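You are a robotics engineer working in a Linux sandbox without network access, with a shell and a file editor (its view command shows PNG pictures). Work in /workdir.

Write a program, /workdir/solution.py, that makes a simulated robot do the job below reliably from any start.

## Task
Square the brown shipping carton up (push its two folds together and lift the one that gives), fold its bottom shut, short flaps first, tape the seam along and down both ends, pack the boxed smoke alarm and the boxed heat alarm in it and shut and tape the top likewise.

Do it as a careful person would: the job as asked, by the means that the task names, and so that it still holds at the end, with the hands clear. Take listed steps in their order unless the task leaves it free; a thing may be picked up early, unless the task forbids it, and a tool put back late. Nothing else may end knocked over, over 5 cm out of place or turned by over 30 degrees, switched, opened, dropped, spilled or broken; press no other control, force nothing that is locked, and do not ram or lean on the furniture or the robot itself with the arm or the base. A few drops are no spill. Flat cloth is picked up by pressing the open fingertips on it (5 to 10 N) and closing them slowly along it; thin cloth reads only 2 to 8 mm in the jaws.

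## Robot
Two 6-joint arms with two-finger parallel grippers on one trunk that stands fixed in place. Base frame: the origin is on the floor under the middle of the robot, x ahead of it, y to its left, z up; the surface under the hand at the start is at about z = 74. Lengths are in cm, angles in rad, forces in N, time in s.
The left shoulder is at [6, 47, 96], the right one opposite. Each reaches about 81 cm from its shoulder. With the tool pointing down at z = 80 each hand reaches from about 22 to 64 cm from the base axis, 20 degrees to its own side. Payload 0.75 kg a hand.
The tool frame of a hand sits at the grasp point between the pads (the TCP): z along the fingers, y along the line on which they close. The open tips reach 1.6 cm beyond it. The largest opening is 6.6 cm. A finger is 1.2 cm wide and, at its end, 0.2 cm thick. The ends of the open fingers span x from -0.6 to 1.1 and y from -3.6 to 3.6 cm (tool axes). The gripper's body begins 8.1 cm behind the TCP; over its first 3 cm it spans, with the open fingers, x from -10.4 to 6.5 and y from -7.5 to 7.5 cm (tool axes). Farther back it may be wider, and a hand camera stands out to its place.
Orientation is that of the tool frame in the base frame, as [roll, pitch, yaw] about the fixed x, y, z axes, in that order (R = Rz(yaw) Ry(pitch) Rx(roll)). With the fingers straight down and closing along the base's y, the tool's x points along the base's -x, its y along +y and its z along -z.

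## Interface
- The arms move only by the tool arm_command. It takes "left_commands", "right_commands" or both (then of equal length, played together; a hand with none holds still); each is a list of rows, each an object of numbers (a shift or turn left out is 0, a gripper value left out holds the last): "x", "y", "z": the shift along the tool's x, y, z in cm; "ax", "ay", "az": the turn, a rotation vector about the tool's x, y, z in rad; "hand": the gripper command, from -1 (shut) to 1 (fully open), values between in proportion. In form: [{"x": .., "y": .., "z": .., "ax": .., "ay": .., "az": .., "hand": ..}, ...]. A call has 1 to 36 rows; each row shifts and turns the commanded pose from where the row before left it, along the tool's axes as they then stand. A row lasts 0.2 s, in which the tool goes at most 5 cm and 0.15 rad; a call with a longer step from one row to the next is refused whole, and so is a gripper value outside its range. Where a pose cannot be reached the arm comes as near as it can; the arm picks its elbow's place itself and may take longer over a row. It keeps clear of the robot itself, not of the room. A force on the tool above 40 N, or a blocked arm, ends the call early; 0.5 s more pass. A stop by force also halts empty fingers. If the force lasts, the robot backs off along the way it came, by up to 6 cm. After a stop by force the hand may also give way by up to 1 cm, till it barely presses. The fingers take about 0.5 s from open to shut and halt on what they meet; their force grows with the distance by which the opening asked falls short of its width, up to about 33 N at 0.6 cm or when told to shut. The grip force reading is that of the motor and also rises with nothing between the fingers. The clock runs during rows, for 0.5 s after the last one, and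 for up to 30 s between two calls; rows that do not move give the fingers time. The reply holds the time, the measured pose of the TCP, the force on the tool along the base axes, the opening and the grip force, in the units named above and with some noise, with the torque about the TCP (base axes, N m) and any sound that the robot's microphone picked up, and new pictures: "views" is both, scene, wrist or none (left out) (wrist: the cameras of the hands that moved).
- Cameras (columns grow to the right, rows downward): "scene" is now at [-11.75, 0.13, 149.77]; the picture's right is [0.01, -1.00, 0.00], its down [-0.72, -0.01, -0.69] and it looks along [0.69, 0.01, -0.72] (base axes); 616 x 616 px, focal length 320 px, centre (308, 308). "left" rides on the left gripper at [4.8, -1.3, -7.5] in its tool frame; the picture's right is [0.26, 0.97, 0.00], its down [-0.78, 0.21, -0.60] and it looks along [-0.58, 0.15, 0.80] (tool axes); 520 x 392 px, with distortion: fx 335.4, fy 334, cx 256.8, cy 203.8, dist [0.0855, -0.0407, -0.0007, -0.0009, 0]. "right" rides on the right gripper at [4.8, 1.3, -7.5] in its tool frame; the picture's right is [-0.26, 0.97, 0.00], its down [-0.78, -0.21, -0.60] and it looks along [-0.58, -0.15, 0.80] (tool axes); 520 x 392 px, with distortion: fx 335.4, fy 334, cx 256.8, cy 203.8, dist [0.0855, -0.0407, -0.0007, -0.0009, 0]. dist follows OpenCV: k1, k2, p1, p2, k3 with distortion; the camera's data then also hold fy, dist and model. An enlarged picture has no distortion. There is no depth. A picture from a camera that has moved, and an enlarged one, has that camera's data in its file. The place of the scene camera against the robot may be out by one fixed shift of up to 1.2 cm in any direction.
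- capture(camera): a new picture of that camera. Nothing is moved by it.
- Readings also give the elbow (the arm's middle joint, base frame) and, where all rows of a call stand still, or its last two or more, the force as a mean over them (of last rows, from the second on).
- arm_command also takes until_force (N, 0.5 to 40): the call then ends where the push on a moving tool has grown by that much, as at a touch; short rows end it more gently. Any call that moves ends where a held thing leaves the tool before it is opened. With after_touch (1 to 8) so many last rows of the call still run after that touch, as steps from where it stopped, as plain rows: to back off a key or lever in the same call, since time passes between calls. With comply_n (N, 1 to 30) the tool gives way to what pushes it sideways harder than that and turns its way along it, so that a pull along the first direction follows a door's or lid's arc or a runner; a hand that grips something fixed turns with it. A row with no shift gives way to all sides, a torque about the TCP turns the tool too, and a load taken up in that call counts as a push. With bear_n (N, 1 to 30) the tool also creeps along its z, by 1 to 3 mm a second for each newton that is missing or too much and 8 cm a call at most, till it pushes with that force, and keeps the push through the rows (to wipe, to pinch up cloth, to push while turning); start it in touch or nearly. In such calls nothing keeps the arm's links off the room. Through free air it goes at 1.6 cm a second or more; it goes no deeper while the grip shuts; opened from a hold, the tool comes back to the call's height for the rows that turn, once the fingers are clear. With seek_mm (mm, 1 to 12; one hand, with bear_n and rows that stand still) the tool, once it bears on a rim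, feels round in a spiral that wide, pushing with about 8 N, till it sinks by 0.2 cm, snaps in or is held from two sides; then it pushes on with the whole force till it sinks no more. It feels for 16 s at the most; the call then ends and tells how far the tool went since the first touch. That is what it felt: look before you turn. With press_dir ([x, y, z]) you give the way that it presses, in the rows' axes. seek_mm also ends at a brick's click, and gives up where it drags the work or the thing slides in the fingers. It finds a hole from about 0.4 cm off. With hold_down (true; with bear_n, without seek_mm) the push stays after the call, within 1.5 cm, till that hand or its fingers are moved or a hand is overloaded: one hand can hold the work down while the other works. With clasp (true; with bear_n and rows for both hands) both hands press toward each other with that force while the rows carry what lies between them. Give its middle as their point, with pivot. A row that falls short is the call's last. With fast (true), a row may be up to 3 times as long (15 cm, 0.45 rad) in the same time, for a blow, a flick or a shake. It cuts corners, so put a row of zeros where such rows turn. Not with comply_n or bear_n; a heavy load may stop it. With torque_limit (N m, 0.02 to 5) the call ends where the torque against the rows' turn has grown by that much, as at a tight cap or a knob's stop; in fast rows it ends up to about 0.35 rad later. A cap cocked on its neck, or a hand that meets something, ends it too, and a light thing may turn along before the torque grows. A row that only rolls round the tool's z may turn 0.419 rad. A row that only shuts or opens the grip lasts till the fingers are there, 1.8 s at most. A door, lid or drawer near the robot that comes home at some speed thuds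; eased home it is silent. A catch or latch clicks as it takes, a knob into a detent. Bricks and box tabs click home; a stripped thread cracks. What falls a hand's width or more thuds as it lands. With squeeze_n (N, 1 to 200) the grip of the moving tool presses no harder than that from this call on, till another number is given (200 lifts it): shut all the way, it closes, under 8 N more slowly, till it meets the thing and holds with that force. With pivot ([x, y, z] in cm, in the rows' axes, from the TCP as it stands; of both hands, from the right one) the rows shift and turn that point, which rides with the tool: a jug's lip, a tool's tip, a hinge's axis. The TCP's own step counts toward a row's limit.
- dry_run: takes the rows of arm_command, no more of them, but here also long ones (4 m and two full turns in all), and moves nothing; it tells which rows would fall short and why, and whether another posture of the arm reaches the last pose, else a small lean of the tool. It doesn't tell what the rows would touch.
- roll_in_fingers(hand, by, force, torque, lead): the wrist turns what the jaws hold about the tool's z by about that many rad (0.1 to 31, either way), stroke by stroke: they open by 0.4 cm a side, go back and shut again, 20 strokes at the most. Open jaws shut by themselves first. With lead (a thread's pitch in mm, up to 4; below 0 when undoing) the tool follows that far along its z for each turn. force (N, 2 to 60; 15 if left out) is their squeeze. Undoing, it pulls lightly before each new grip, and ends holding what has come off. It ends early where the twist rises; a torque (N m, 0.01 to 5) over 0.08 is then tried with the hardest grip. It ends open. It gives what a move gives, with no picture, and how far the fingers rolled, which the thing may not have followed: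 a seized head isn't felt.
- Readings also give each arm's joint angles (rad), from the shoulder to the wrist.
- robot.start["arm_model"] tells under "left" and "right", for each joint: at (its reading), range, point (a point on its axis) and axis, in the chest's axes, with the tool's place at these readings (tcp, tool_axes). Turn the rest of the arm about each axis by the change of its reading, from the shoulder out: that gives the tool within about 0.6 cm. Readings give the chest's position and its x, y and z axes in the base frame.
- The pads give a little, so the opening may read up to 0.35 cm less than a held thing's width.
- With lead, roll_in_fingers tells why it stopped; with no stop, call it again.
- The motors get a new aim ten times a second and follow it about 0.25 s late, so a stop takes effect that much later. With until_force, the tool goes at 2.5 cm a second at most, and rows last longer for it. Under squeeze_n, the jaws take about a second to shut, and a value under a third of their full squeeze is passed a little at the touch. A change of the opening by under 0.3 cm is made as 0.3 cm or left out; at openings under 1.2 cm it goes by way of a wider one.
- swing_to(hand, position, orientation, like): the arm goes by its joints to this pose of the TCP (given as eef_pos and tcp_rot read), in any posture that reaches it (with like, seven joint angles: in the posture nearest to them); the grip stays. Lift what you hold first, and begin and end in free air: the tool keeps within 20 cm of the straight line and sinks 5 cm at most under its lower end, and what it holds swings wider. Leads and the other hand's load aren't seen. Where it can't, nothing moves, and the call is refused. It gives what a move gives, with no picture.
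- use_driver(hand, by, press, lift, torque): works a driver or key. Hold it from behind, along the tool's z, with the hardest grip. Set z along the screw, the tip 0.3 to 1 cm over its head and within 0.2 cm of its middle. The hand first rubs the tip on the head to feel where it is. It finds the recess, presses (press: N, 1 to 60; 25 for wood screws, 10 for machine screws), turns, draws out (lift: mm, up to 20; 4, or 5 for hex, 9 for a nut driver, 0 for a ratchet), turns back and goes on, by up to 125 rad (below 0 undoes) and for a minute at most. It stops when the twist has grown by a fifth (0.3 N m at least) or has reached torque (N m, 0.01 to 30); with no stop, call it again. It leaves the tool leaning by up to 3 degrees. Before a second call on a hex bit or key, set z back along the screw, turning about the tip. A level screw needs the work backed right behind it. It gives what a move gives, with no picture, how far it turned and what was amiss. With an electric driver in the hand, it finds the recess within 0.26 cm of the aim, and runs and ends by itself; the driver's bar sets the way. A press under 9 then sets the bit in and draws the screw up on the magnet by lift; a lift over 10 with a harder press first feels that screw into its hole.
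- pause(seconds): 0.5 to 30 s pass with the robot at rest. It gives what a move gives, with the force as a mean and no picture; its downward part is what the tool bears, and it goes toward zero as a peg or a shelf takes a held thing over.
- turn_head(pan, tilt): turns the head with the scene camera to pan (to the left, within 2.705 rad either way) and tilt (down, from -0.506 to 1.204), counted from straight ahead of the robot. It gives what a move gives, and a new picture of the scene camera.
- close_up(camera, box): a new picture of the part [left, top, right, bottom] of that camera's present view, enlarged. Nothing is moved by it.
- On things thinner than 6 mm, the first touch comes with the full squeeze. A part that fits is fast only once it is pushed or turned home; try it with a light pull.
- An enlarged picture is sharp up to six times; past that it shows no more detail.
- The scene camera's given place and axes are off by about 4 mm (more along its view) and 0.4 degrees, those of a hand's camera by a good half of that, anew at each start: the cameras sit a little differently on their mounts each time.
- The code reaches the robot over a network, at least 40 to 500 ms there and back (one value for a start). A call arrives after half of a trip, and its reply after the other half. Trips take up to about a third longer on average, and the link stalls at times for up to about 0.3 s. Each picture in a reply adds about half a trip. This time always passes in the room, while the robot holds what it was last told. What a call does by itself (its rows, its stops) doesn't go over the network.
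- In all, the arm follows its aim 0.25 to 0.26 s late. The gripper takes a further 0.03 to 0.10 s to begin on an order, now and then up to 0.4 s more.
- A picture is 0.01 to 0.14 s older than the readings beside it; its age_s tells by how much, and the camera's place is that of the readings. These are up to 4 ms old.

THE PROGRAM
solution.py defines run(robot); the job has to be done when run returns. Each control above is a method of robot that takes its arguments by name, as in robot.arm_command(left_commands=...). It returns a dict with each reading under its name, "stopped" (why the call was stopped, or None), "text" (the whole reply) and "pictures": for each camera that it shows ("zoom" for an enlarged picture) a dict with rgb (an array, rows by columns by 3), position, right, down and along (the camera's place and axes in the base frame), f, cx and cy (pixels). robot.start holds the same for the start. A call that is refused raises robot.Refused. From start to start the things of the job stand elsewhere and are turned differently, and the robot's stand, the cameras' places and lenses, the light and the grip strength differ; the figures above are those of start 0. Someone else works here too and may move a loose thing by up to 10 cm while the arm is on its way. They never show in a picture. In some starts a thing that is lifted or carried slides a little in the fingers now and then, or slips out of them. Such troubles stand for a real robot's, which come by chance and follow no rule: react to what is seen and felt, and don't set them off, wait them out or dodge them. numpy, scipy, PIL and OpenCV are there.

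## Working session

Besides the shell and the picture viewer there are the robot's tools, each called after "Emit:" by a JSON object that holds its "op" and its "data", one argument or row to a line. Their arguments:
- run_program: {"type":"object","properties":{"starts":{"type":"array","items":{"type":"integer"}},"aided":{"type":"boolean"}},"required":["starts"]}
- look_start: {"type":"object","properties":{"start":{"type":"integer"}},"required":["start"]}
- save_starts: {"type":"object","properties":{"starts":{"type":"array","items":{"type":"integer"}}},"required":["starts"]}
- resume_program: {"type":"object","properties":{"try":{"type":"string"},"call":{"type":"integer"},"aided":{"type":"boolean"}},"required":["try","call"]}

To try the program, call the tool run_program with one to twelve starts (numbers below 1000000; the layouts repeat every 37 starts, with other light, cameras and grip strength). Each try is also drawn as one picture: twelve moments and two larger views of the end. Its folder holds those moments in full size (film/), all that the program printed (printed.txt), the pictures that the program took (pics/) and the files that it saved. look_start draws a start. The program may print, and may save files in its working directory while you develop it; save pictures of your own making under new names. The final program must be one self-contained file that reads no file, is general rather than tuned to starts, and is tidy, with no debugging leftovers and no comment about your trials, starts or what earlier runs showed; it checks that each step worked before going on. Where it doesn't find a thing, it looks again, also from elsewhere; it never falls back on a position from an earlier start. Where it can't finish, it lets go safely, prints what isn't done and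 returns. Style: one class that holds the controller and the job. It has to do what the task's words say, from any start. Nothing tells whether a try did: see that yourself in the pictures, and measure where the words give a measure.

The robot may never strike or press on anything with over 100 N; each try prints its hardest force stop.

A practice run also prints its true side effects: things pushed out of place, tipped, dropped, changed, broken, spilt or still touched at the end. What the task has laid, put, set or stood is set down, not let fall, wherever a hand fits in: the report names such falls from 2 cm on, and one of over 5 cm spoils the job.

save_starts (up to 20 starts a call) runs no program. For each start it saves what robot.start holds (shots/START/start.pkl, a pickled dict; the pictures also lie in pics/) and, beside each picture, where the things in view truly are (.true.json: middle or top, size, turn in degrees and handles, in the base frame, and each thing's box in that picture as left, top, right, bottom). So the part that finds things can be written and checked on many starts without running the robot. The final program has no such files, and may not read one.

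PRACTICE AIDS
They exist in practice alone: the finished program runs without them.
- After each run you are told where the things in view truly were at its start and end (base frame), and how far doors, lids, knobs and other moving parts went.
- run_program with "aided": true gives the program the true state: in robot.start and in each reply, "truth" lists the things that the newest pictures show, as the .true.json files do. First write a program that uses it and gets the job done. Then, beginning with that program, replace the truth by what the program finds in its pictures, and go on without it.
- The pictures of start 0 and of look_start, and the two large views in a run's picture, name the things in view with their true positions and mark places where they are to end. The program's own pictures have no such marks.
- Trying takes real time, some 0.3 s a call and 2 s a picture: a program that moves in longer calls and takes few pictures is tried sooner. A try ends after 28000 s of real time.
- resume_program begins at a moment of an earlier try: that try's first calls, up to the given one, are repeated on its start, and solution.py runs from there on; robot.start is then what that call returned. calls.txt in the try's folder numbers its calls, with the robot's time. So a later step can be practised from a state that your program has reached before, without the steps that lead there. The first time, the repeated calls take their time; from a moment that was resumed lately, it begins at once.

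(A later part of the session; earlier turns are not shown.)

View /workdir/m_a.png

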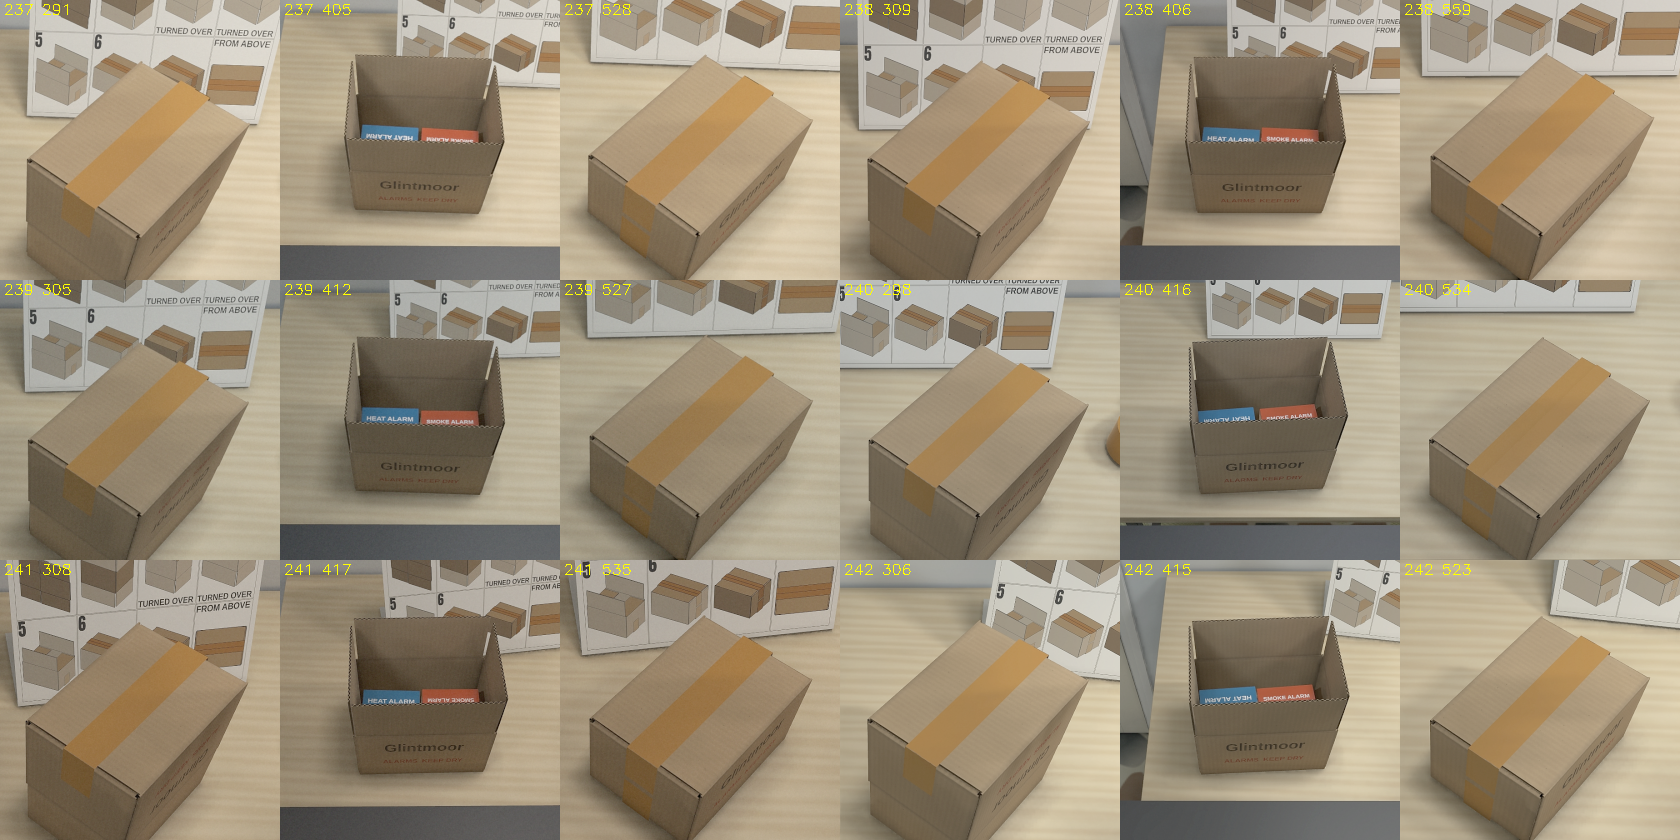

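View /workdir/m_b.png

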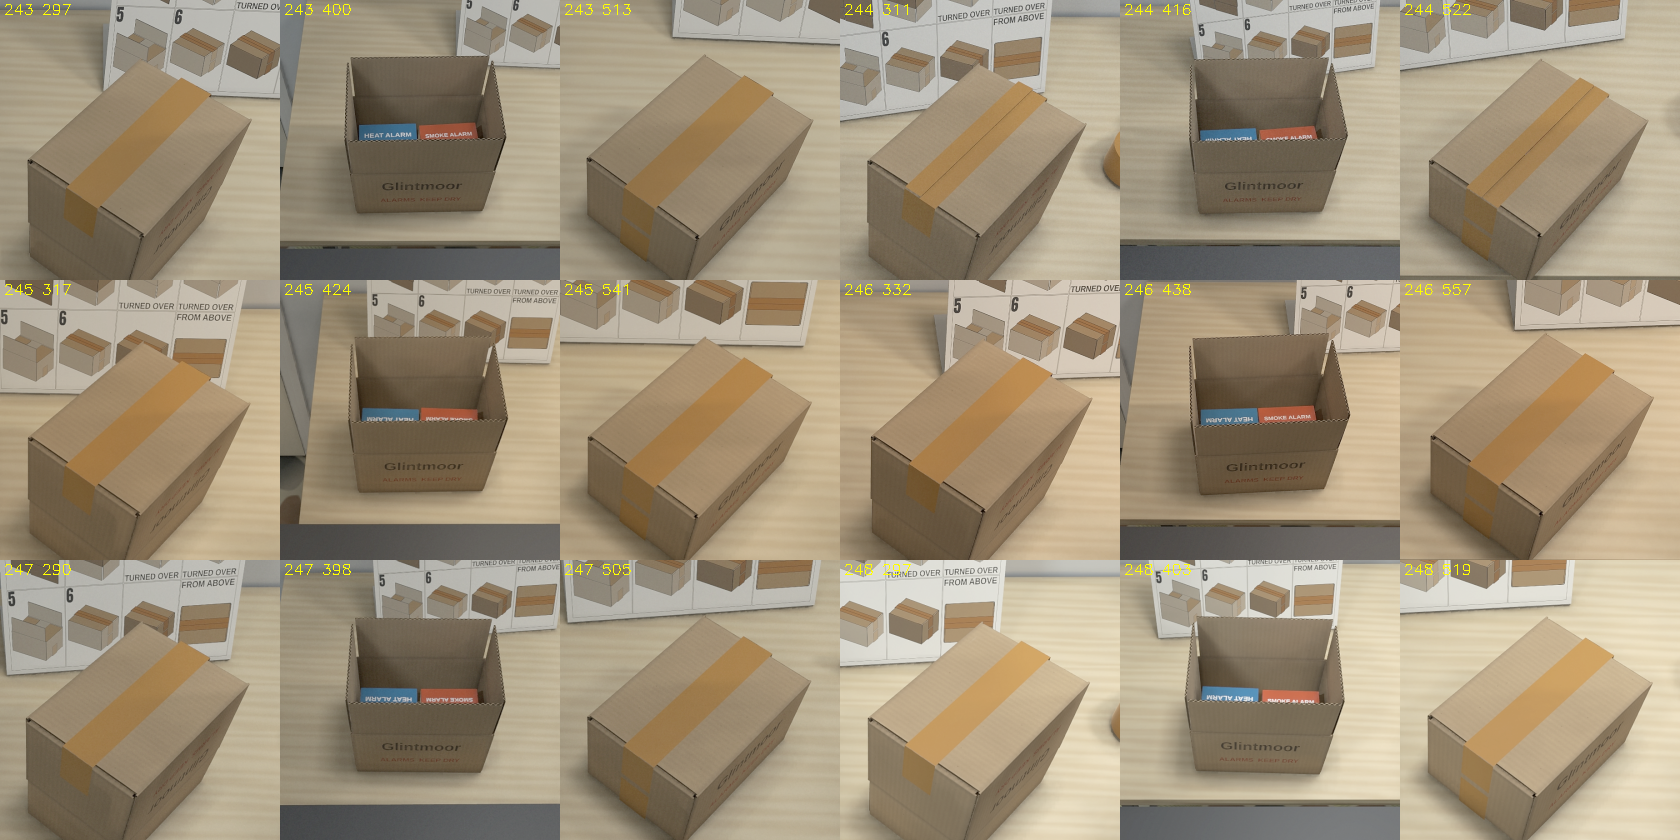

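```bash
cd /workdir && sed -n 420,880p src/e_job.py
```

```text
            return right(angle, 6.5, vec(0, -3.4, 1.6), np.interp(angle, [0, 100], [42, 20]), push, off + 0.1)

        def by_rim(angle, push=0.0):
            return right(angle, FLAP, vec(0, -4.55, -1.0), np.interp(angle, [50, 95], [40, 22]), push)

        def pair(angle, off=0.0):
            push = 0 if off else np.interp(angle, [0, 15], [0, 3])
            left = self.on_flap(hinge, angle, np.interp(angle, [0, 90], [6.3, 4.8]), off + 0.7 * cos(angle) ** 2)
            return {"left": Aim.touching(carton.at(lane, *left), carton.rot @ leaning("left", 45), vec(0.4, 0, 1.6), 0,
                                         carton.rot @ vec(0, -push * cos(angle), -push * sin(angle))),
                    "right": by_tip(angle, push, off)}

        self.travel(**{hand: aim.shifted(8 * UP) for hand, aim in pair(0, 4).items()})
        self.move(**pair(0, 4))
        self.settle(*SIDE)
        self.confirm("carton")
        self.move_both([pair(angle) for angle in np.linspace(0, 95, 16)], 1.5)
        self.note("short")
        self.move(1.5, right=[by_tip(80), by_tip(65), by_tip(50), by_tip(50, off=3), by_rim(50).shifted(2 * UP)])
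        self.settle("right")
        self.note("released")
        self.move(1.0, right=[by_rim(angle, np.interp(angle, [50, 90, 97], [0, 2.5, 5]))
                              for angle in np.linspace(50, limit, 7)])
        self.move(left=[Aim.touching(carton.at(*point), carton.rot @ leaning("left", 45), TIP)
                        for point in ((lane, 11, 4), (lane, 16, 12))])
        self.note("wedge", carton.local(self.tool_point("right", vec(0, 3.4, 1.6))))
        return [by_rim(limit).shifted(carton.rot @ vec(0, *shift)) for shift in ((0, 1.5), (0, 4), (-5, 13))]

    def on_long_flap(self, hand, angle, radius, along, off):
        """A point on the near flap for the left hand, or on the far one for the right, toward the hand's end."""
        across, height = self.on_flap(FLANK - BOARD / 2, angle, radius, off)
        return self.carton.at(-SIDE[hand] * across, SIDE[hand] * along, BOARD + height)

    def pinching(self, hand, grasp, angle, jaw=0.0, back=0.0):
        """A grasp of a long flap is given by how far along the seam it is, and by the hand's lean and roll."""
        along, lean, roll = grasp
        rot = self.carton.rot @ leaning(hand, lean, roll, SIDE[hand] * angle)
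        return Aim(self.on_long_flap(hand, angle, 7.3, along, -BOARD / 2) - back * rot[:, 2], rot, jaw)

    def crease(self, grasp, angles, *hands):
        """Takes long flaps between the pads at the first angle and bends them through the others."""
        def at(*args):
            return {hand: self.pinching(hand, grasp, *args) for hand in hands}

        self.travel(**{hand: aim.shifted(5 * UP) for hand, aim in at(angles[0], 6, 7).items()})
        self.move(**at(angles[0], 6, 5))
        self.settle(*hands)
        if len(hands) == 2:
            self.confirm("carton")
        self.move(1.5, **at(angles[0], 6))
        self.play({hand: [aim] * 3 for hand, aim in at(angles[0]).items()})
        self.note("pinched", [self.opening(hand) for hand in hands])
        if not all(0.12 < self.opening(hand) < 0.6 for hand in hands):
            raise Trouble("a long flap was missed")
        self.move_both([at(angle) for angle in angles], 1.2)

    def spread_long_flaps(self):
        """Bends them outward, so that they stand in the way of neither a box nor the short flaps."""
        grasp = 7, 30, 0
        self.centre("top")
        self.crease(grasp, (0, -7, -15, -22, -15, -9), *SIDE)
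        self.play({hand: [self.pinching(hand, grasp, -9, 3)] * 3 for hand in SIDE})
        self.move(2.0, **{hand: self.pinching(hand, grasp, -9, 3, 6) for hand in SIDE})
        self.go_home(*SIDE)
        self.note("spread")

    def fold_long_flap(self, hand, withdrawal=None):
        """Folds the hand's flap and leaves the hand on it.

        A flap that is merely pushed takes the light carton along. So it is bent between the pads,
        and then pressed down by the outer finger while the inner one stands before its rim.
        """
        carton, side = self.carton, SIDE[hand]
        grasp = 10.3, 64, 90 - 90 * side

        def pressing(angle, forward_lean, jaw, push):
            rot = carton.rot @ leaning(hand, *grasp[1:], side * forward_lean)
            return Aim.touching(self.on_long_flap(hand, angle, 6.1, 9.1, 0), rot,
                                TIP + side * vec(0.6, -jaw / 2, 0), jaw, -push * UP)

        self.crease(grasp, range(-5, 61, 5), hand)
        self.note("long creased")
        self.move(1.0, **{hand: [pressing(61, 56, 1.3, 2), pressing(63, 40, 2.4, 3), pressing(66, 20, 3.8, 4),
                                 pressing(74, 0, 4.4, 4)]})
        self.note("long", carton.local(self.tool_point(hand, TIP)))
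        if withdrawal:
            self.move(1.5, right=withdrawal)
        self.move(0.7, **{hand: [pressing(82, -6, 4.4, 6), pressing(90, -10, 4.4, 8)]})
        self.move(0.4, **{hand: [pressing(90, -10, jaw, 8) for jaw in (3.4, 2.4, 1.3)]})
        self.note("long shut", carton.local(self.tool_point(hand, TIP)))
        if self.miss(hand)[2] > 1.2:
            raise Trouble("a long flap did not go down")

    def fold_shut(self, end):
        """Leaves the long flaps ajar, as they spring back, with the short ones under them."""
        self.centre(end)
        self.fold_long_flap("left", self.fold_short_flaps(102 if end == "bottom" else 97))
        self.fold_long_flap("right")
        self.lift(12, *SIDE)
        self.go_home(*SIDE)
        bend = self.find_carton(end)
        self.note("folded", bend)
        if bend < 30:
            raise Trouble("the flaps did not stay folded")

    # ------------------------------------------------------------------------ taping

    @staticmethod
    def gun_aim(place, height=0.0, jaw=0.0, weight=GUN_WEIGHT):
        """The right hand on the handle of the gun, which is that high over the place."""
        return Aim.touching(place.at(*GUN_MIDDLE) + height * UP, place.rot @ GUN_GRASP.rot,
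                            (GUN_MIDDLE - GUN_GRASP.pos) @ GUN_GRASP.rot, jaw, weight * UP)

    def within_reach(self, gun):
        """The gun turned about its handle by as little as keeps the arm off its limits and off the robot's body."""
        handle = gun.at(*GUN_GRASP.pos)
        for twist in (0, 6, 12, 18, -6, -12, -18):
            place = Place(handle + rz(twist) @ (gun.origin - handle), gun.yaw + twist)
            aims = [self.gun_aim(place, height) for height in (0, 7, 30)]
            x, y, _ = aims[0].pos - HAND * aims[0].rot[:, 2]
            if joint_margin("right", aims) > 0.12 and (x > WRIST_ROOM[0] or y < WRIST_ROOM[1]):
                return place
        return None

    @staticmethod
    def on_butt(place, side, yaw, angle, pitch, height=0.0, jaw=0.0):
        """The right hand on the end of the handle, which is raised about the gun's tip by that angle."""
        spot = place.at(GUN_TIP - GUN_SPAN * cos(angle), side * GUN_GRASP.pos[1],
                        GUN_MIDDLE[2] * cos(angle) + GUN_SPAN * sin(angle) + height)
        return Aim(spot, place.rot @ ry(pitch) @ rz(yaw) @ DOWN, jaw, np.r_[GUN_WEIGHT * sin(angle) * UP, 0, 0, 0])

    @property
    def clearing(self):
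        """The middle of the free part of the table, between the carton and the things beyond the gun's place."""
        return GUN_LANE.toward(self.gun_home, 0.5).origin

    def relay_gun(self, gun, side):
        """Lifts the gun so that it hangs, turns it, and lays it down in its place; side is -1 if it is upside down.

        If the end of its handle is hard to get at, the gun is only slid toward the free part of the table.
        """
        def taking(yaw, pitch, twist):
            return partial(self.on_butt, gun.raised(0 if side > 0 else -HANDLE_DIP), side, yaw + twist, pitch=pitch)

        def laying(yaw, twist, angle, height=0.0, jaw=0.0):
            home = Place(self.gun_home.origin, self.gun_home.yaw + twist)
            return self.on_butt(home, 1, yaw + 90 - 90 * side, angle, np.interp(angle, [0, 90], [15, -30]), height, jaw)

        def lay_down():
            """The pads keep the gun from hanging straight, so the hand first swings its tip well forward."""
            self.travel(right=laying(yaw, home_twist, 15, 31))
            self.travel(right=laying(yaw, home_twist, 90, 7))
            self.move(1.0, right=laying(yaw, home_twist, 90, 1.5))
            self.touch_down("right")
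            self.move(1.5, right=[laying(yaw, home_twist, angle) for angle in range(84, 0, -5)])
            self.touch_down("right")
            self.release("right", 5.5)
            self.move(2.0, right=laying(yaw, home_twist, 0, 20, 5.5))
            self.go_home("right")

        def ease(option):
            yaw, pitch, twist, home_twist = option
            at = taking(yaw, pitch, twist)
            up = [at(0)] + [drawn_in("right", at(0, height=height)) for height in (18, 36)]
            down = [laying(yaw, home_twist, *stage) for stage in ((15, 31), (90,), (60,), (30,), (0,))]
            room = min(clearance(outline_at(up[0]), *block) for block in (DECK_BLOCK, ARM_BLOCK))
            gap = clearance(outline_at(up[0]), Place(gun.at(6, 0, 0), gun.yaw), GUN_BODY)
            margin = min(joint_margin("right", up), joint_margin("right", down), room / 10, gap / 4, 0.3)
            return margin - (abs(pitch) / 3 + abs(twist) + abs(home_twist)) / 200

        options = product((0, 180), (0, -20, 12, 20, 27), (0, -12, 12), (0, -15, 15))
        best = yaw, pitch, twist, home_twist = max(options, key=ease)
        self.note("relay", yaw, pitch, twist, home_twist, ease((yaw, pitch, twist, home_twist)), loud=True)
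        clearing = Place(self.clearing, gun.yaw)
        self.astray.add("tape gun")
        if ease(best) < 0.06 and gun.distance(clearing) > 5:
            goal = gun.toward(clearing, min(12 / gun.distance(clearing), 1))
            return self.drag_fallen("tape gun", gun, goal, "right", GUN_TOP)
        at = taking(yaw, pitch, twist)
        self.travel(right=drawn_in("right", at(0, height=20, jaw=5.5)))
        self.move(right=at(0, height=7, jaw=5.5))
        self.settle("right")
        self.confirm("tape gun")
        self.move(1.0, right=at(0, jaw=5.5))
        self.settle("right")
        self.grip("right", HANDLE, lay_down)
        self.move(1.5, right=drawn_in("right", at(0, height=34)))
        self.note("hanging")
        lay_down()

    def topple_gun(self, gun):
        """Draws the top of a gun that stands on its roll toward the free part of the table, so that it falls over."""
        side = np.sign(gun.local(self.clearing)[1])
        rots = [rx(lean) @ ry(pitch) @ rz(yaw) @ DOWN
                for pitch, lean, yaw in product((0, -12, 12), (0, -15, 15), (90, -90))]
        contacts = [(vec(3.8, 1.7 * side, 10.2) + rot @ (LOWER_CORNER - TIP), rot) for rot in rots]
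        contact = max(contacts, key=lambda contact: min(self.hovering("right", gun, *contact, 10), 0.15))
        self.drag("tape gun", gun, Place(gun.at(0, 7 * side, -1), gun.yaw), {"right": contact}, 2.5)

    def ready_gun(self):
        """Sees to it that the gun lies the right way up and can be taken; gives its place."""
        for _ in range(6):
            fallen = self.find_fallen("tape gun")
            gun = fallen or self.find_gun()
            if not fallen and self.within_reach(gun):
                return gun
            if self.seen["tape gun"][0] in STANDING_GUNS:
                self.topple_gun(gun)
            else:
                self.relay_gun(gun, -1 if fallen else 1)
        raise Trouble("the tape gun lies so that it cannot be taken")

    def take_gun(self, gun):
        place = self.within_reach(gun)
        self.astray.add("tape gun")
        hover, grasp = (self.gun_aim(place, height, 5.5, 0) for height in (7, 0))
        self.travel(right=hover.shifted(14 * UP))
        self.move(right=hover)
        self.settle("right")
        self.confirm("tape gun")
        self.move(1.0, right=grasp)
        self.settle("right")
        self.grip("right", HANDLE, self.return_gun)
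        self.gun_grasp = GUN_GRASP
        self.move(1.0, right=self.gun_aim(place, 6))
        self.move(right=self.gun_aim(place, 30))

    def return_gun(self):
        """Lowers the gun well away from the other things, if the wrist allows, and carries it low to its place."""
        place = self.within_reach(self.gun_home) or self.gun_home
        lane = GUN_LANE if joint_margin("right", [self.gun_aim(low, 9) for low in (GUN_LANE, place)]) > 0 else place
        self.travel(right=self.gun_aim(lane, 30))
        self.move(2.5, right=[self.gun_aim(lane, 9), self.gun_aim(place, 9), self.gun_aim(place, 3)])
        self.settle("right")
        self.move(0.5, right=self.gun_aim(place, 0.6 + self.gun_grasp.pos[2] - GUN_GRASP.pos[2]))
        self.touch_down("right")
        self.release("right", 5.5)
        self.move(2.0, right=self.aim["right"].shifted(20 * UP))
        self.go_home("right")
        self.astray.remove("tape gun")

    @property
    def roller(self):
        return (GUN_ROLLER - self.gun_grasp.pos) @ self.gun_grasp.rot

    def rolling(self, along, height, tilt, force=(0, 0), frame=None):
        """The gun upright, tilted forward by `tilt`, its roller at that point of the seam's plane."""
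        frame = frame or self.carton
        gun = frame.rot @ rx(-tilt) @ -np.eye(3)[::-1]
        push = frame.rot @ vec(0, *force)
        give = (push @ gun[:, 1]) * gun @ GUN_GIVE
        spot = frame.at(GUN_DRIFT * (END + along), along, height)
        aim = Aim.touching(spot + give, gun @ self.gun_grasp.rot, self.roller, 0, push)
        weight = np.r_[GUN_WEIGHT * UP, np.cross(gun @ (GUN_MIDDLE - self.gun_grasp.pos), GUN_WEIGHT * UP) / 100]
        return aim._replace(wrench=aim.wrench + weight)

    def measure_gun(self):
        """Holds the gun upright and edge on to the camera, and sees how it sits in the fingers."""
        self.gun_grasp = GUN_GRASP._replace(rot=ry(-GUN_SAG) @ GUN_GRASP.rot)
        self.travel(right=self.rolling(0, 0, 0, frame=Place(vec(38, -40, TABLE + 14), 51)))
        view = self.look(self.aim["right"].pos - 4 * UP, 21)
        self.gun_grasp, share = view.fit_grasp(gun_shape, self.measured("right"), self.gun_grasp)
        self.note("gun held", self.gun_grasp.pos, np.degrees(rotvec(self.gun_grasp.rot @ GUN_GRASP.rot.T)), share)
        sag = np.degrees(np.linalg.norm(rotvec(self.gun_grasp.rot @ GUN_GRASP.rot.T)))
        if share < 0.25 or sag > 13 or np.linalg.norm(self.gun_grasp.pos - GUN_GRASP.pos) > 1.6:
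            raise Trouble("the tape gun has slid in the fingers")

    def roll(self, *legs, speed=0.8, limit=2.8):
        """Rolls through the legs; gives how far the roller ends from the last one (along, height)."""
        self.move(speed, right=[self.rolling(*leg) for leg in legs])
        aim = self.aim["right"]
        miss = (self.tool_point("right", self.roller) - aim.pos - aim.rot @ self.roller) @ self.carton.rot
        self.note("roll", np.round(legs[-1][:3], 1), miss)
        if np.linalg.norm(miss) > limit:
            raise Trouble("the roller left its track")
        return miss[1:]

    def hold_from_side(self):
        def aim(x, y, z, push=0):
            return Aim.touching(self.carton.at(x, y, z), self.carton.rot @ rz(120) @ leaning("right", 40),
                                LOWER_CORNER, 0, -push * UP)

        self.lift(3, "left")
        self.move(left=self.aim["left"].shifted(self.carton.rot @ vec(0, 8, 6)))
        self.travel(left=aim(7, 9, 9))
        self.move(1.5, left=[aim(6, 4, 3), aim(6, 4, 0.6), aim(6, 4, 0.6, 12)])

    def stick_tape(self):
        """Sticks the tape low on the first end wall, which takes it only near its middle; gives the roller's place."""
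        start, middle = self.rolling(-END - ROLLER - 3, 3, 0), self.carton
        self.travel(right=start.shifted(vec(-3, -10, 0)))
        self.move(2.0, right=start)
        self.heard.clear()
        for lane in (0, 0.9, -0.9):
            self.carton, wall, press = Place(middle.at(lane, 0, 0), middle.yaw), -END - ROLLER, (8, 0)
            self.move(2.0, right=self.rolling(wall - 2, TAIL, -5))
            self.settle("right", limit=4)
            wall += self.roll((wall, TAIL, -5), (wall, TAIL, -5, press))[0]
            wall += self.roll((wall, TAIL, -5, press), (wall, -1.5, -5, press))[0]
            if self.heard[-2:] == ["rip", "rip"]:
                return wall
            self.note("lane", lane, loud=True)
            self.roll((wall - 1, -1.5, -5), (wall - 3, -1.5, -5))
        raise Trouble("the tape did not stick to the first end wall")

    def roll_up(self, wall):
        """Rolls up the first end wall and over its edge; gives the roller's place there."""
        for height in np.arange(0, 3.7, 0.4):
            if self.roll((wall, height, -5, (8, 0)), limit=7)[0] > 2:
                break
        self.heard.clear()
        top = ROLLER + 1.5 * BOARD
        top += self.roll((wall + 3.2, height, -5), (wall + 3.2, top, -5, (0, -8)))[1]
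        return wall + END + ROLLER, top

    def roll_over(self, edge, top):
        """Rolls on until the roller has dropped over the far edge; gives the wall's place and the roller's lag.

        The tape's pull and the friction of the joints hold it up by that much more than usual.
        """
        levels = [0.0]
        for beyond in (-1.5, *np.arange(-0.7, 3, 0.5)):
            tilt = np.interp(beyond, [-1.5, -0.7], [50, 56])
            ahead, above = self.roll((edge + beyond, top, tilt, (0, -8)), limit=4.5)
            if above < -1.1 or levels[-1] - 0.2 < above < max(levels) - 0.7:
                self.note("far edge")
                return edge + beyond + ahead - 0.75, max(above + 1.5, -0.3)
            levels.append(above)
        raise Trouble("the roller did not get to the end of the seam")

    def roll_down(self, wall, brink):
        """Rolls down the far wall from the height of its brink, and tilts the gun back until its blade cuts.

        The roller is drawn clear of the edge before it presses, or it would climb back over it.
        """
        tail, push = self.ending
        press, rips = (-push, 0), self.heard.count("rip")
        wall += self.roll((wall + 0.5, brink + 0.4, 58, (0, -8)), (wall, brink - 0.9, 62, (-4, -3)),
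                          (wall, brink - 1.8, 65, press))[0]
        if "snap" in self.heard:
            raise Trouble("the tape broke")
        for low in brink + tail - vec(0, 0.8, 1.6):
            miss = self.roll((wall, low, 65, press))
            if self.heard.count("rip") > rips + 1:
                break
        wall, low = vec(wall, low) + miss * vec(1, -1)
        self.heard.clear()
        for tilt in (56, *range(48, 20, -4)):
            self.roll((wall, low, tilt, (-5, 0)), limit=4)
            if "snap" in self.heard:
                break
        self.roll((wall + 1, low, tilt), (wall + 3, low, tilt), (wall + 3, 6, 30), speed=1.5)

    def lay_tape(self):
        """Lays one strip. The gun droops in the pads as it tilts, and does so further once the roller hangs free."""
        self.measure_gun()
        middle, top = self.roll_up(self.stick_tape())
        top += self.roll((middle - 3, top, -5, (1, -8)))[1]
        self.note("on top")
        self.hold_from_side()
        droop = self.roll((middle + 5, top, 17, (1, -8)), (middle + 9, top, 35, (1, -8)))[1]
        wall, lag = self.roll_over(middle + END, top + droop)
        self.roll_down(wall, top - ROLLER - BOARD + 2 * droop - 1.8 * lag)

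    def hold_shut(self, end):
        """Presses both long flaps down with the open left fingertips, near the end of the seam.

        If one finger misses its flap, the other one shoves the carton toward it.
        """
        def aim(height, push=0.0):
            return Aim.touching(carton.at(self.gaps[end], 7.5, 0.6 + height), carton.rot @ leaning("left", 35),
                                LOWER_CORNER, OPEN, -push * UP)

        carton = self.carton
        self.travel(left=aim(12))
        self.move(left=aim(7.5))
        self.settle("left")
        self.confirm("carton")
        self.move(1.2, left=[aim(5), aim(2.5, 5), aim(0, 9), aim(0, 12)])
        self.note("held shut", self.carton.local(self.tool_point("left", LOWER_CORNER)))
        self.find_carton(end)
        shove = carton.local(self.carton.origin)[0]
        if abs(shove) > 1:
            self.gaps[end] += np.copysign(0.4, shove)
            raise Trouble("a long flap was not pressed down")

    def tape(self, end):
        if end not in self.taped:
            self.slide(TAPING, end)
            self.hold_shut(end)
            self.take_gun(self.ready_gun())
            self.lay_tape()
            self.taped.add(end)
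            self.lift(5, "left")
            self.go_home("left")
            self.move(right=self.rolling(0, 8, 30))
            self.return_gun()
        if not self.shows_tape(end):
            self.taped.remove(end)
            self.ending = next(self.endings)
            raise Trouble("the tape has a gap or ends short")
        self.tidy_gun()

    def tidy_gun(self):
        """Makes sure that the gun lies as it did at first."""
        for tries_left in (2, 1, 0):
            gun = self.ready_gun()
            if gun.distance(self.gun_home) < 3.5 and abs(wrap(gun.yaw - self.gun_home.yaw)) < 22:
                return
            if tries_left:
                self.take_gun(gun)
                self.return_gun()
        raise Trouble("the tape gun is not back in its place")

    def shows_tape(self, end):
        """Whether tape, more orange than the board beside it, shows all along the seam and down the near end wall."""
        def orange(lanes, y, z):
            return np.median(view.sample(view.tint, np.array([self.carton.at(x, y, z) for x in lanes])) @ vec(0, 1, 1))

        self.find_carton(end)
        view = self.look(self.carton.origin, 18)
        strip = [(y, 1.5 * BOARD) for y in np.arange(-11, 11.1, 0.5)] + [(END, -z) for z in np.arange(1.1, 6.2, 0.5)]
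        contrast = [orange((-1, 0, 1), *spot) - orange((-7, -6, -5, 5, 6, 7), *spot) for spot in strip]
        self.note("taped", sliding_window_view(contrast, 4).max(axis=1).min())
        return sliding_window_view(contrast, 4).max(axis=1).min() > 0.17

    # ------------------------------------------------------------------------ the job

    def get_ready(self):
        for hand in SIDE:
            self.swing(hand, self.reading(hand).shifted(UP))
        self.go_home(*SIDE)
        self.calibrate()
        self.gun_home = self.find_gun()

    def steps(self):
        return [("getting ready", lambda: self.persist(self.get_ready)),
                ("setting the boxes aside", lambda: self.persist(self.park_boxes, tries=8)),
                ("squaring the carton up", lambda: self.persist(self.square_up, tries=8)),
                ("standing the carton bottom up", lambda: self.persist(self.stand_up)),
                ("folding the bottom shut", lambda: self.persist(self.fold_shut, "bottom")),
                ("taping the bottom", lambda: self.persist(self.tape, "bottom", tries=8)),
                ("turning the carton over", lambda: self.persist(self.turn_over)),
                ("packing the alarms", self.pack),
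                ("folding the top shut", lambda: self.persist(self.fold_shut, "top")),
                ("taping the top", lambda: self.persist(self.tape, "top", tries=8))]

    def run(self):
        steps = self.steps()
        for index, (_, step) in enumerate(steps):
            try:
                step()
            except (Trouble, self.robot.Refused) as trouble:
                print(f"Not done, because {trouble}: " + ", ".join(name for name, _ in steps[index:]) + ".")
                with suppress(Trouble, self.robot.Refused):
                    self.clear_hands()
                return


def run(robot):
    CartonPacker(robot).run()
```

View /workdir/runs/195_start237/film.png

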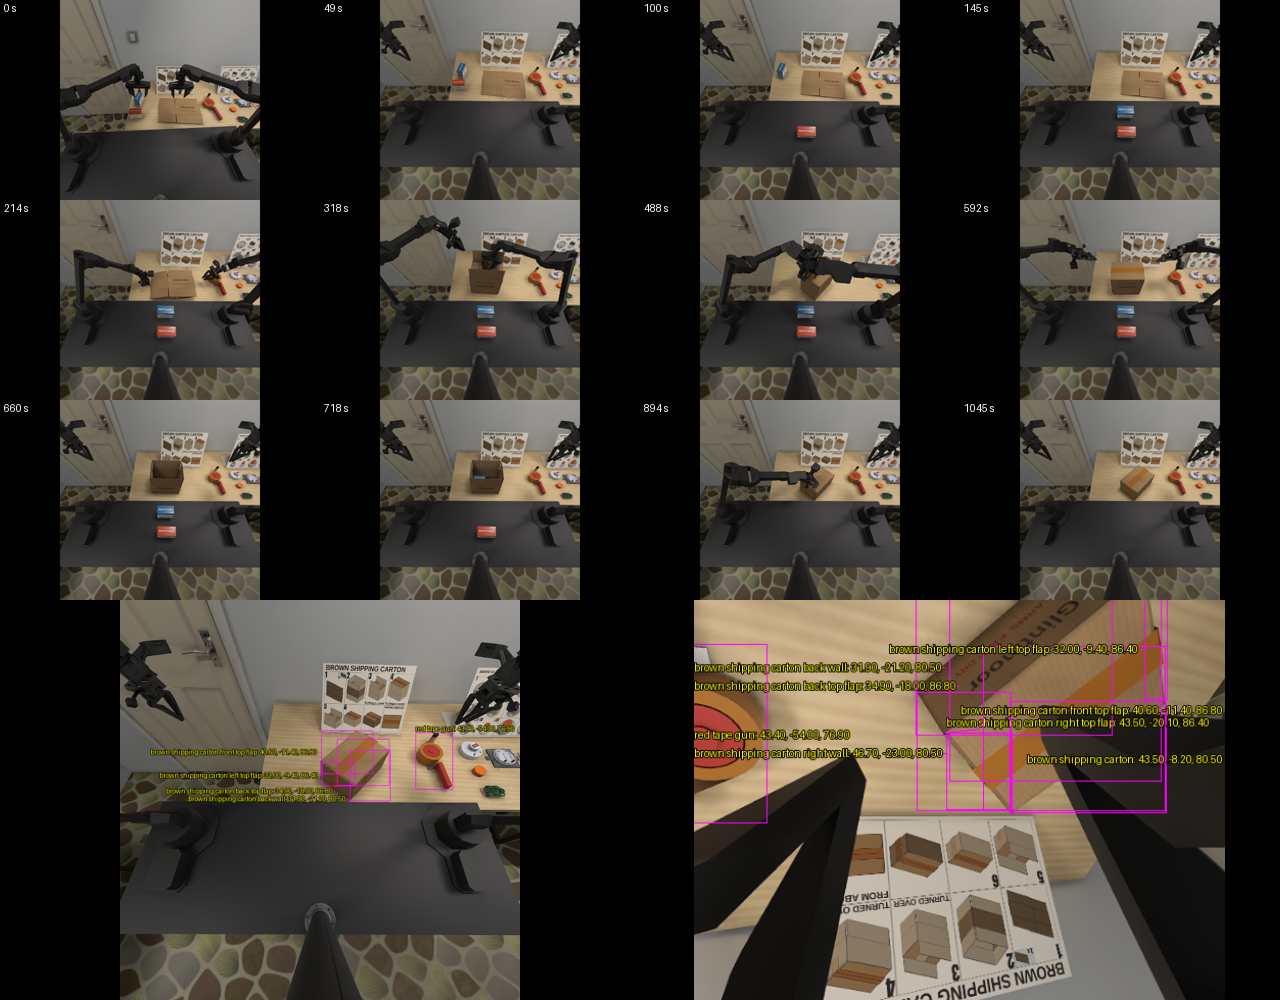

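```bash
cd /workdir && ls runs/195_start237/film | head -20; cat ends.py | head -30
```

```text
00_0s.png
01_49s.png
02_100s.png
03_145s.png
04_214s.png
05_318s.png
06_488s.png
07_592s.png
08_660s.png
09_718s.png
10_894s.png
11_1045s.png
import cv2,glob,sys,numpy as np
# ends.py RUN -> m.png: the two large end views of each try
ims=[]
for d in sorted(glob.glob('runs/%s_start*'%sys.argv[1]))[int(sys.argv[2]) if len(sys.argv)>2 else 0:][:6]:
    im=cv2.imread(d+'/film.png'); e=im[-480:]
    e=cv2.resize(e,(853,320),interpolation=cv2.INTER_AREA); cv2.putText(e,d.split('start')[1],(4,310),0,0.8,(0,255,255),2); ims.append(e)
while len(ims)%2: ims.append(ims[0]*0)
cv2.imwrite('m.png',np.vstack([np.hstack(ims[i:i+2]) for i in range(0,len(ims),2)]))
```

```bash
cd /workdir && python3 - <<'EOF'
import cv2,glob,numpy as np
ims=[]
for d in sorted(glob.glob('runs/195_start*')):
    im=cv2.imread(d+'/film.png'); e=im[600:900,850:1230].copy()
    e=(255*(e/255.)**0.7).astype(np.uint8)
    cv2.putText(e,d.split('start')[1],(4,290),0,0.8,(0,255,255),2); ims.append(e)
cv2.imwrite('m.png',np.vstack([np.hstack(ims[i:i+4]) for i in range(0,12,4)]))
EOF
head -c 1500 runs/195_start237/calls.txt; grep -c . runs/195_start237/calls.txt
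```

```text
1 1.0 s swing_to
2 2.2 s swing_to
3 6.2 s arm_command
4 7.8 s turn_head
5 14.6 s arm_command
6 15.0 s close_up
7 18.3 s arm_command
8 18.7 s close_up
9 21.3 s arm_command
10 21.8 s close_up
11 25.2 s arm_command
12 25.7 s close_up
13 27.5 s arm_command
14 27.9 s close_up
15 29.9 s arm_command
16 30.4 s close_up
17 34.2 s arm_command
18 34.6 s close_up
19 37.6 s arm_command
20 38.1 s close_up
21 41.1 s arm_command
22 41.6 s close_up
23 44.3 s arm_command
24 44.8 s close_up
25 48.9 s arm_command
26 50.7 s capture
27 52.4 s close_up
28 53.2 s capture
29 54.0 s close_up
30 54.7 s capture
31 55.6 s close_up
32 61.6 s arm_command
33 62.7 s arm_command
34 63.9 s arm_command
35 64.3 s close_up
36 65.9 s arm_command
37 67.0 s arm_command
38 68.2 s arm_command
39 69.3 s arm_command
40 71.3 s arm_command
41 73.0 s arm_command
42 75.4 s arm_command
43 83.6 s arm_command
44 85.0 s arm_command
45 86.1 s arm_command
46 87.2 s arm_command
47 88.8 s arm_command
48 91.0 s arm_command
49 92.7 s arm_command
50 99.3 s arm_command
51 99.7 s capture
52 100.5 s close_up
53 101.2 s capture
54 102.0 s close_up
55 110.5 s arm_command
56 111.9 s arm_command
57 113.2 s arm_command
58 114.4 s arm_command
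59 114.9 s close_up
60 116.5 s arm_command
61 117.7 s arm_command
62 119.6 s arm_command
63 121.4 s arm_command
64 123.7 s arm_command
65 129.1 s arm_command
66 130.5 s arm_command
67 131.6 s arm_command
68 133.2 s arm_command
69 135.3 s arm_command
70 137.1 s arm_command
71 143.2 s arm_command
72 143.6 s481
```

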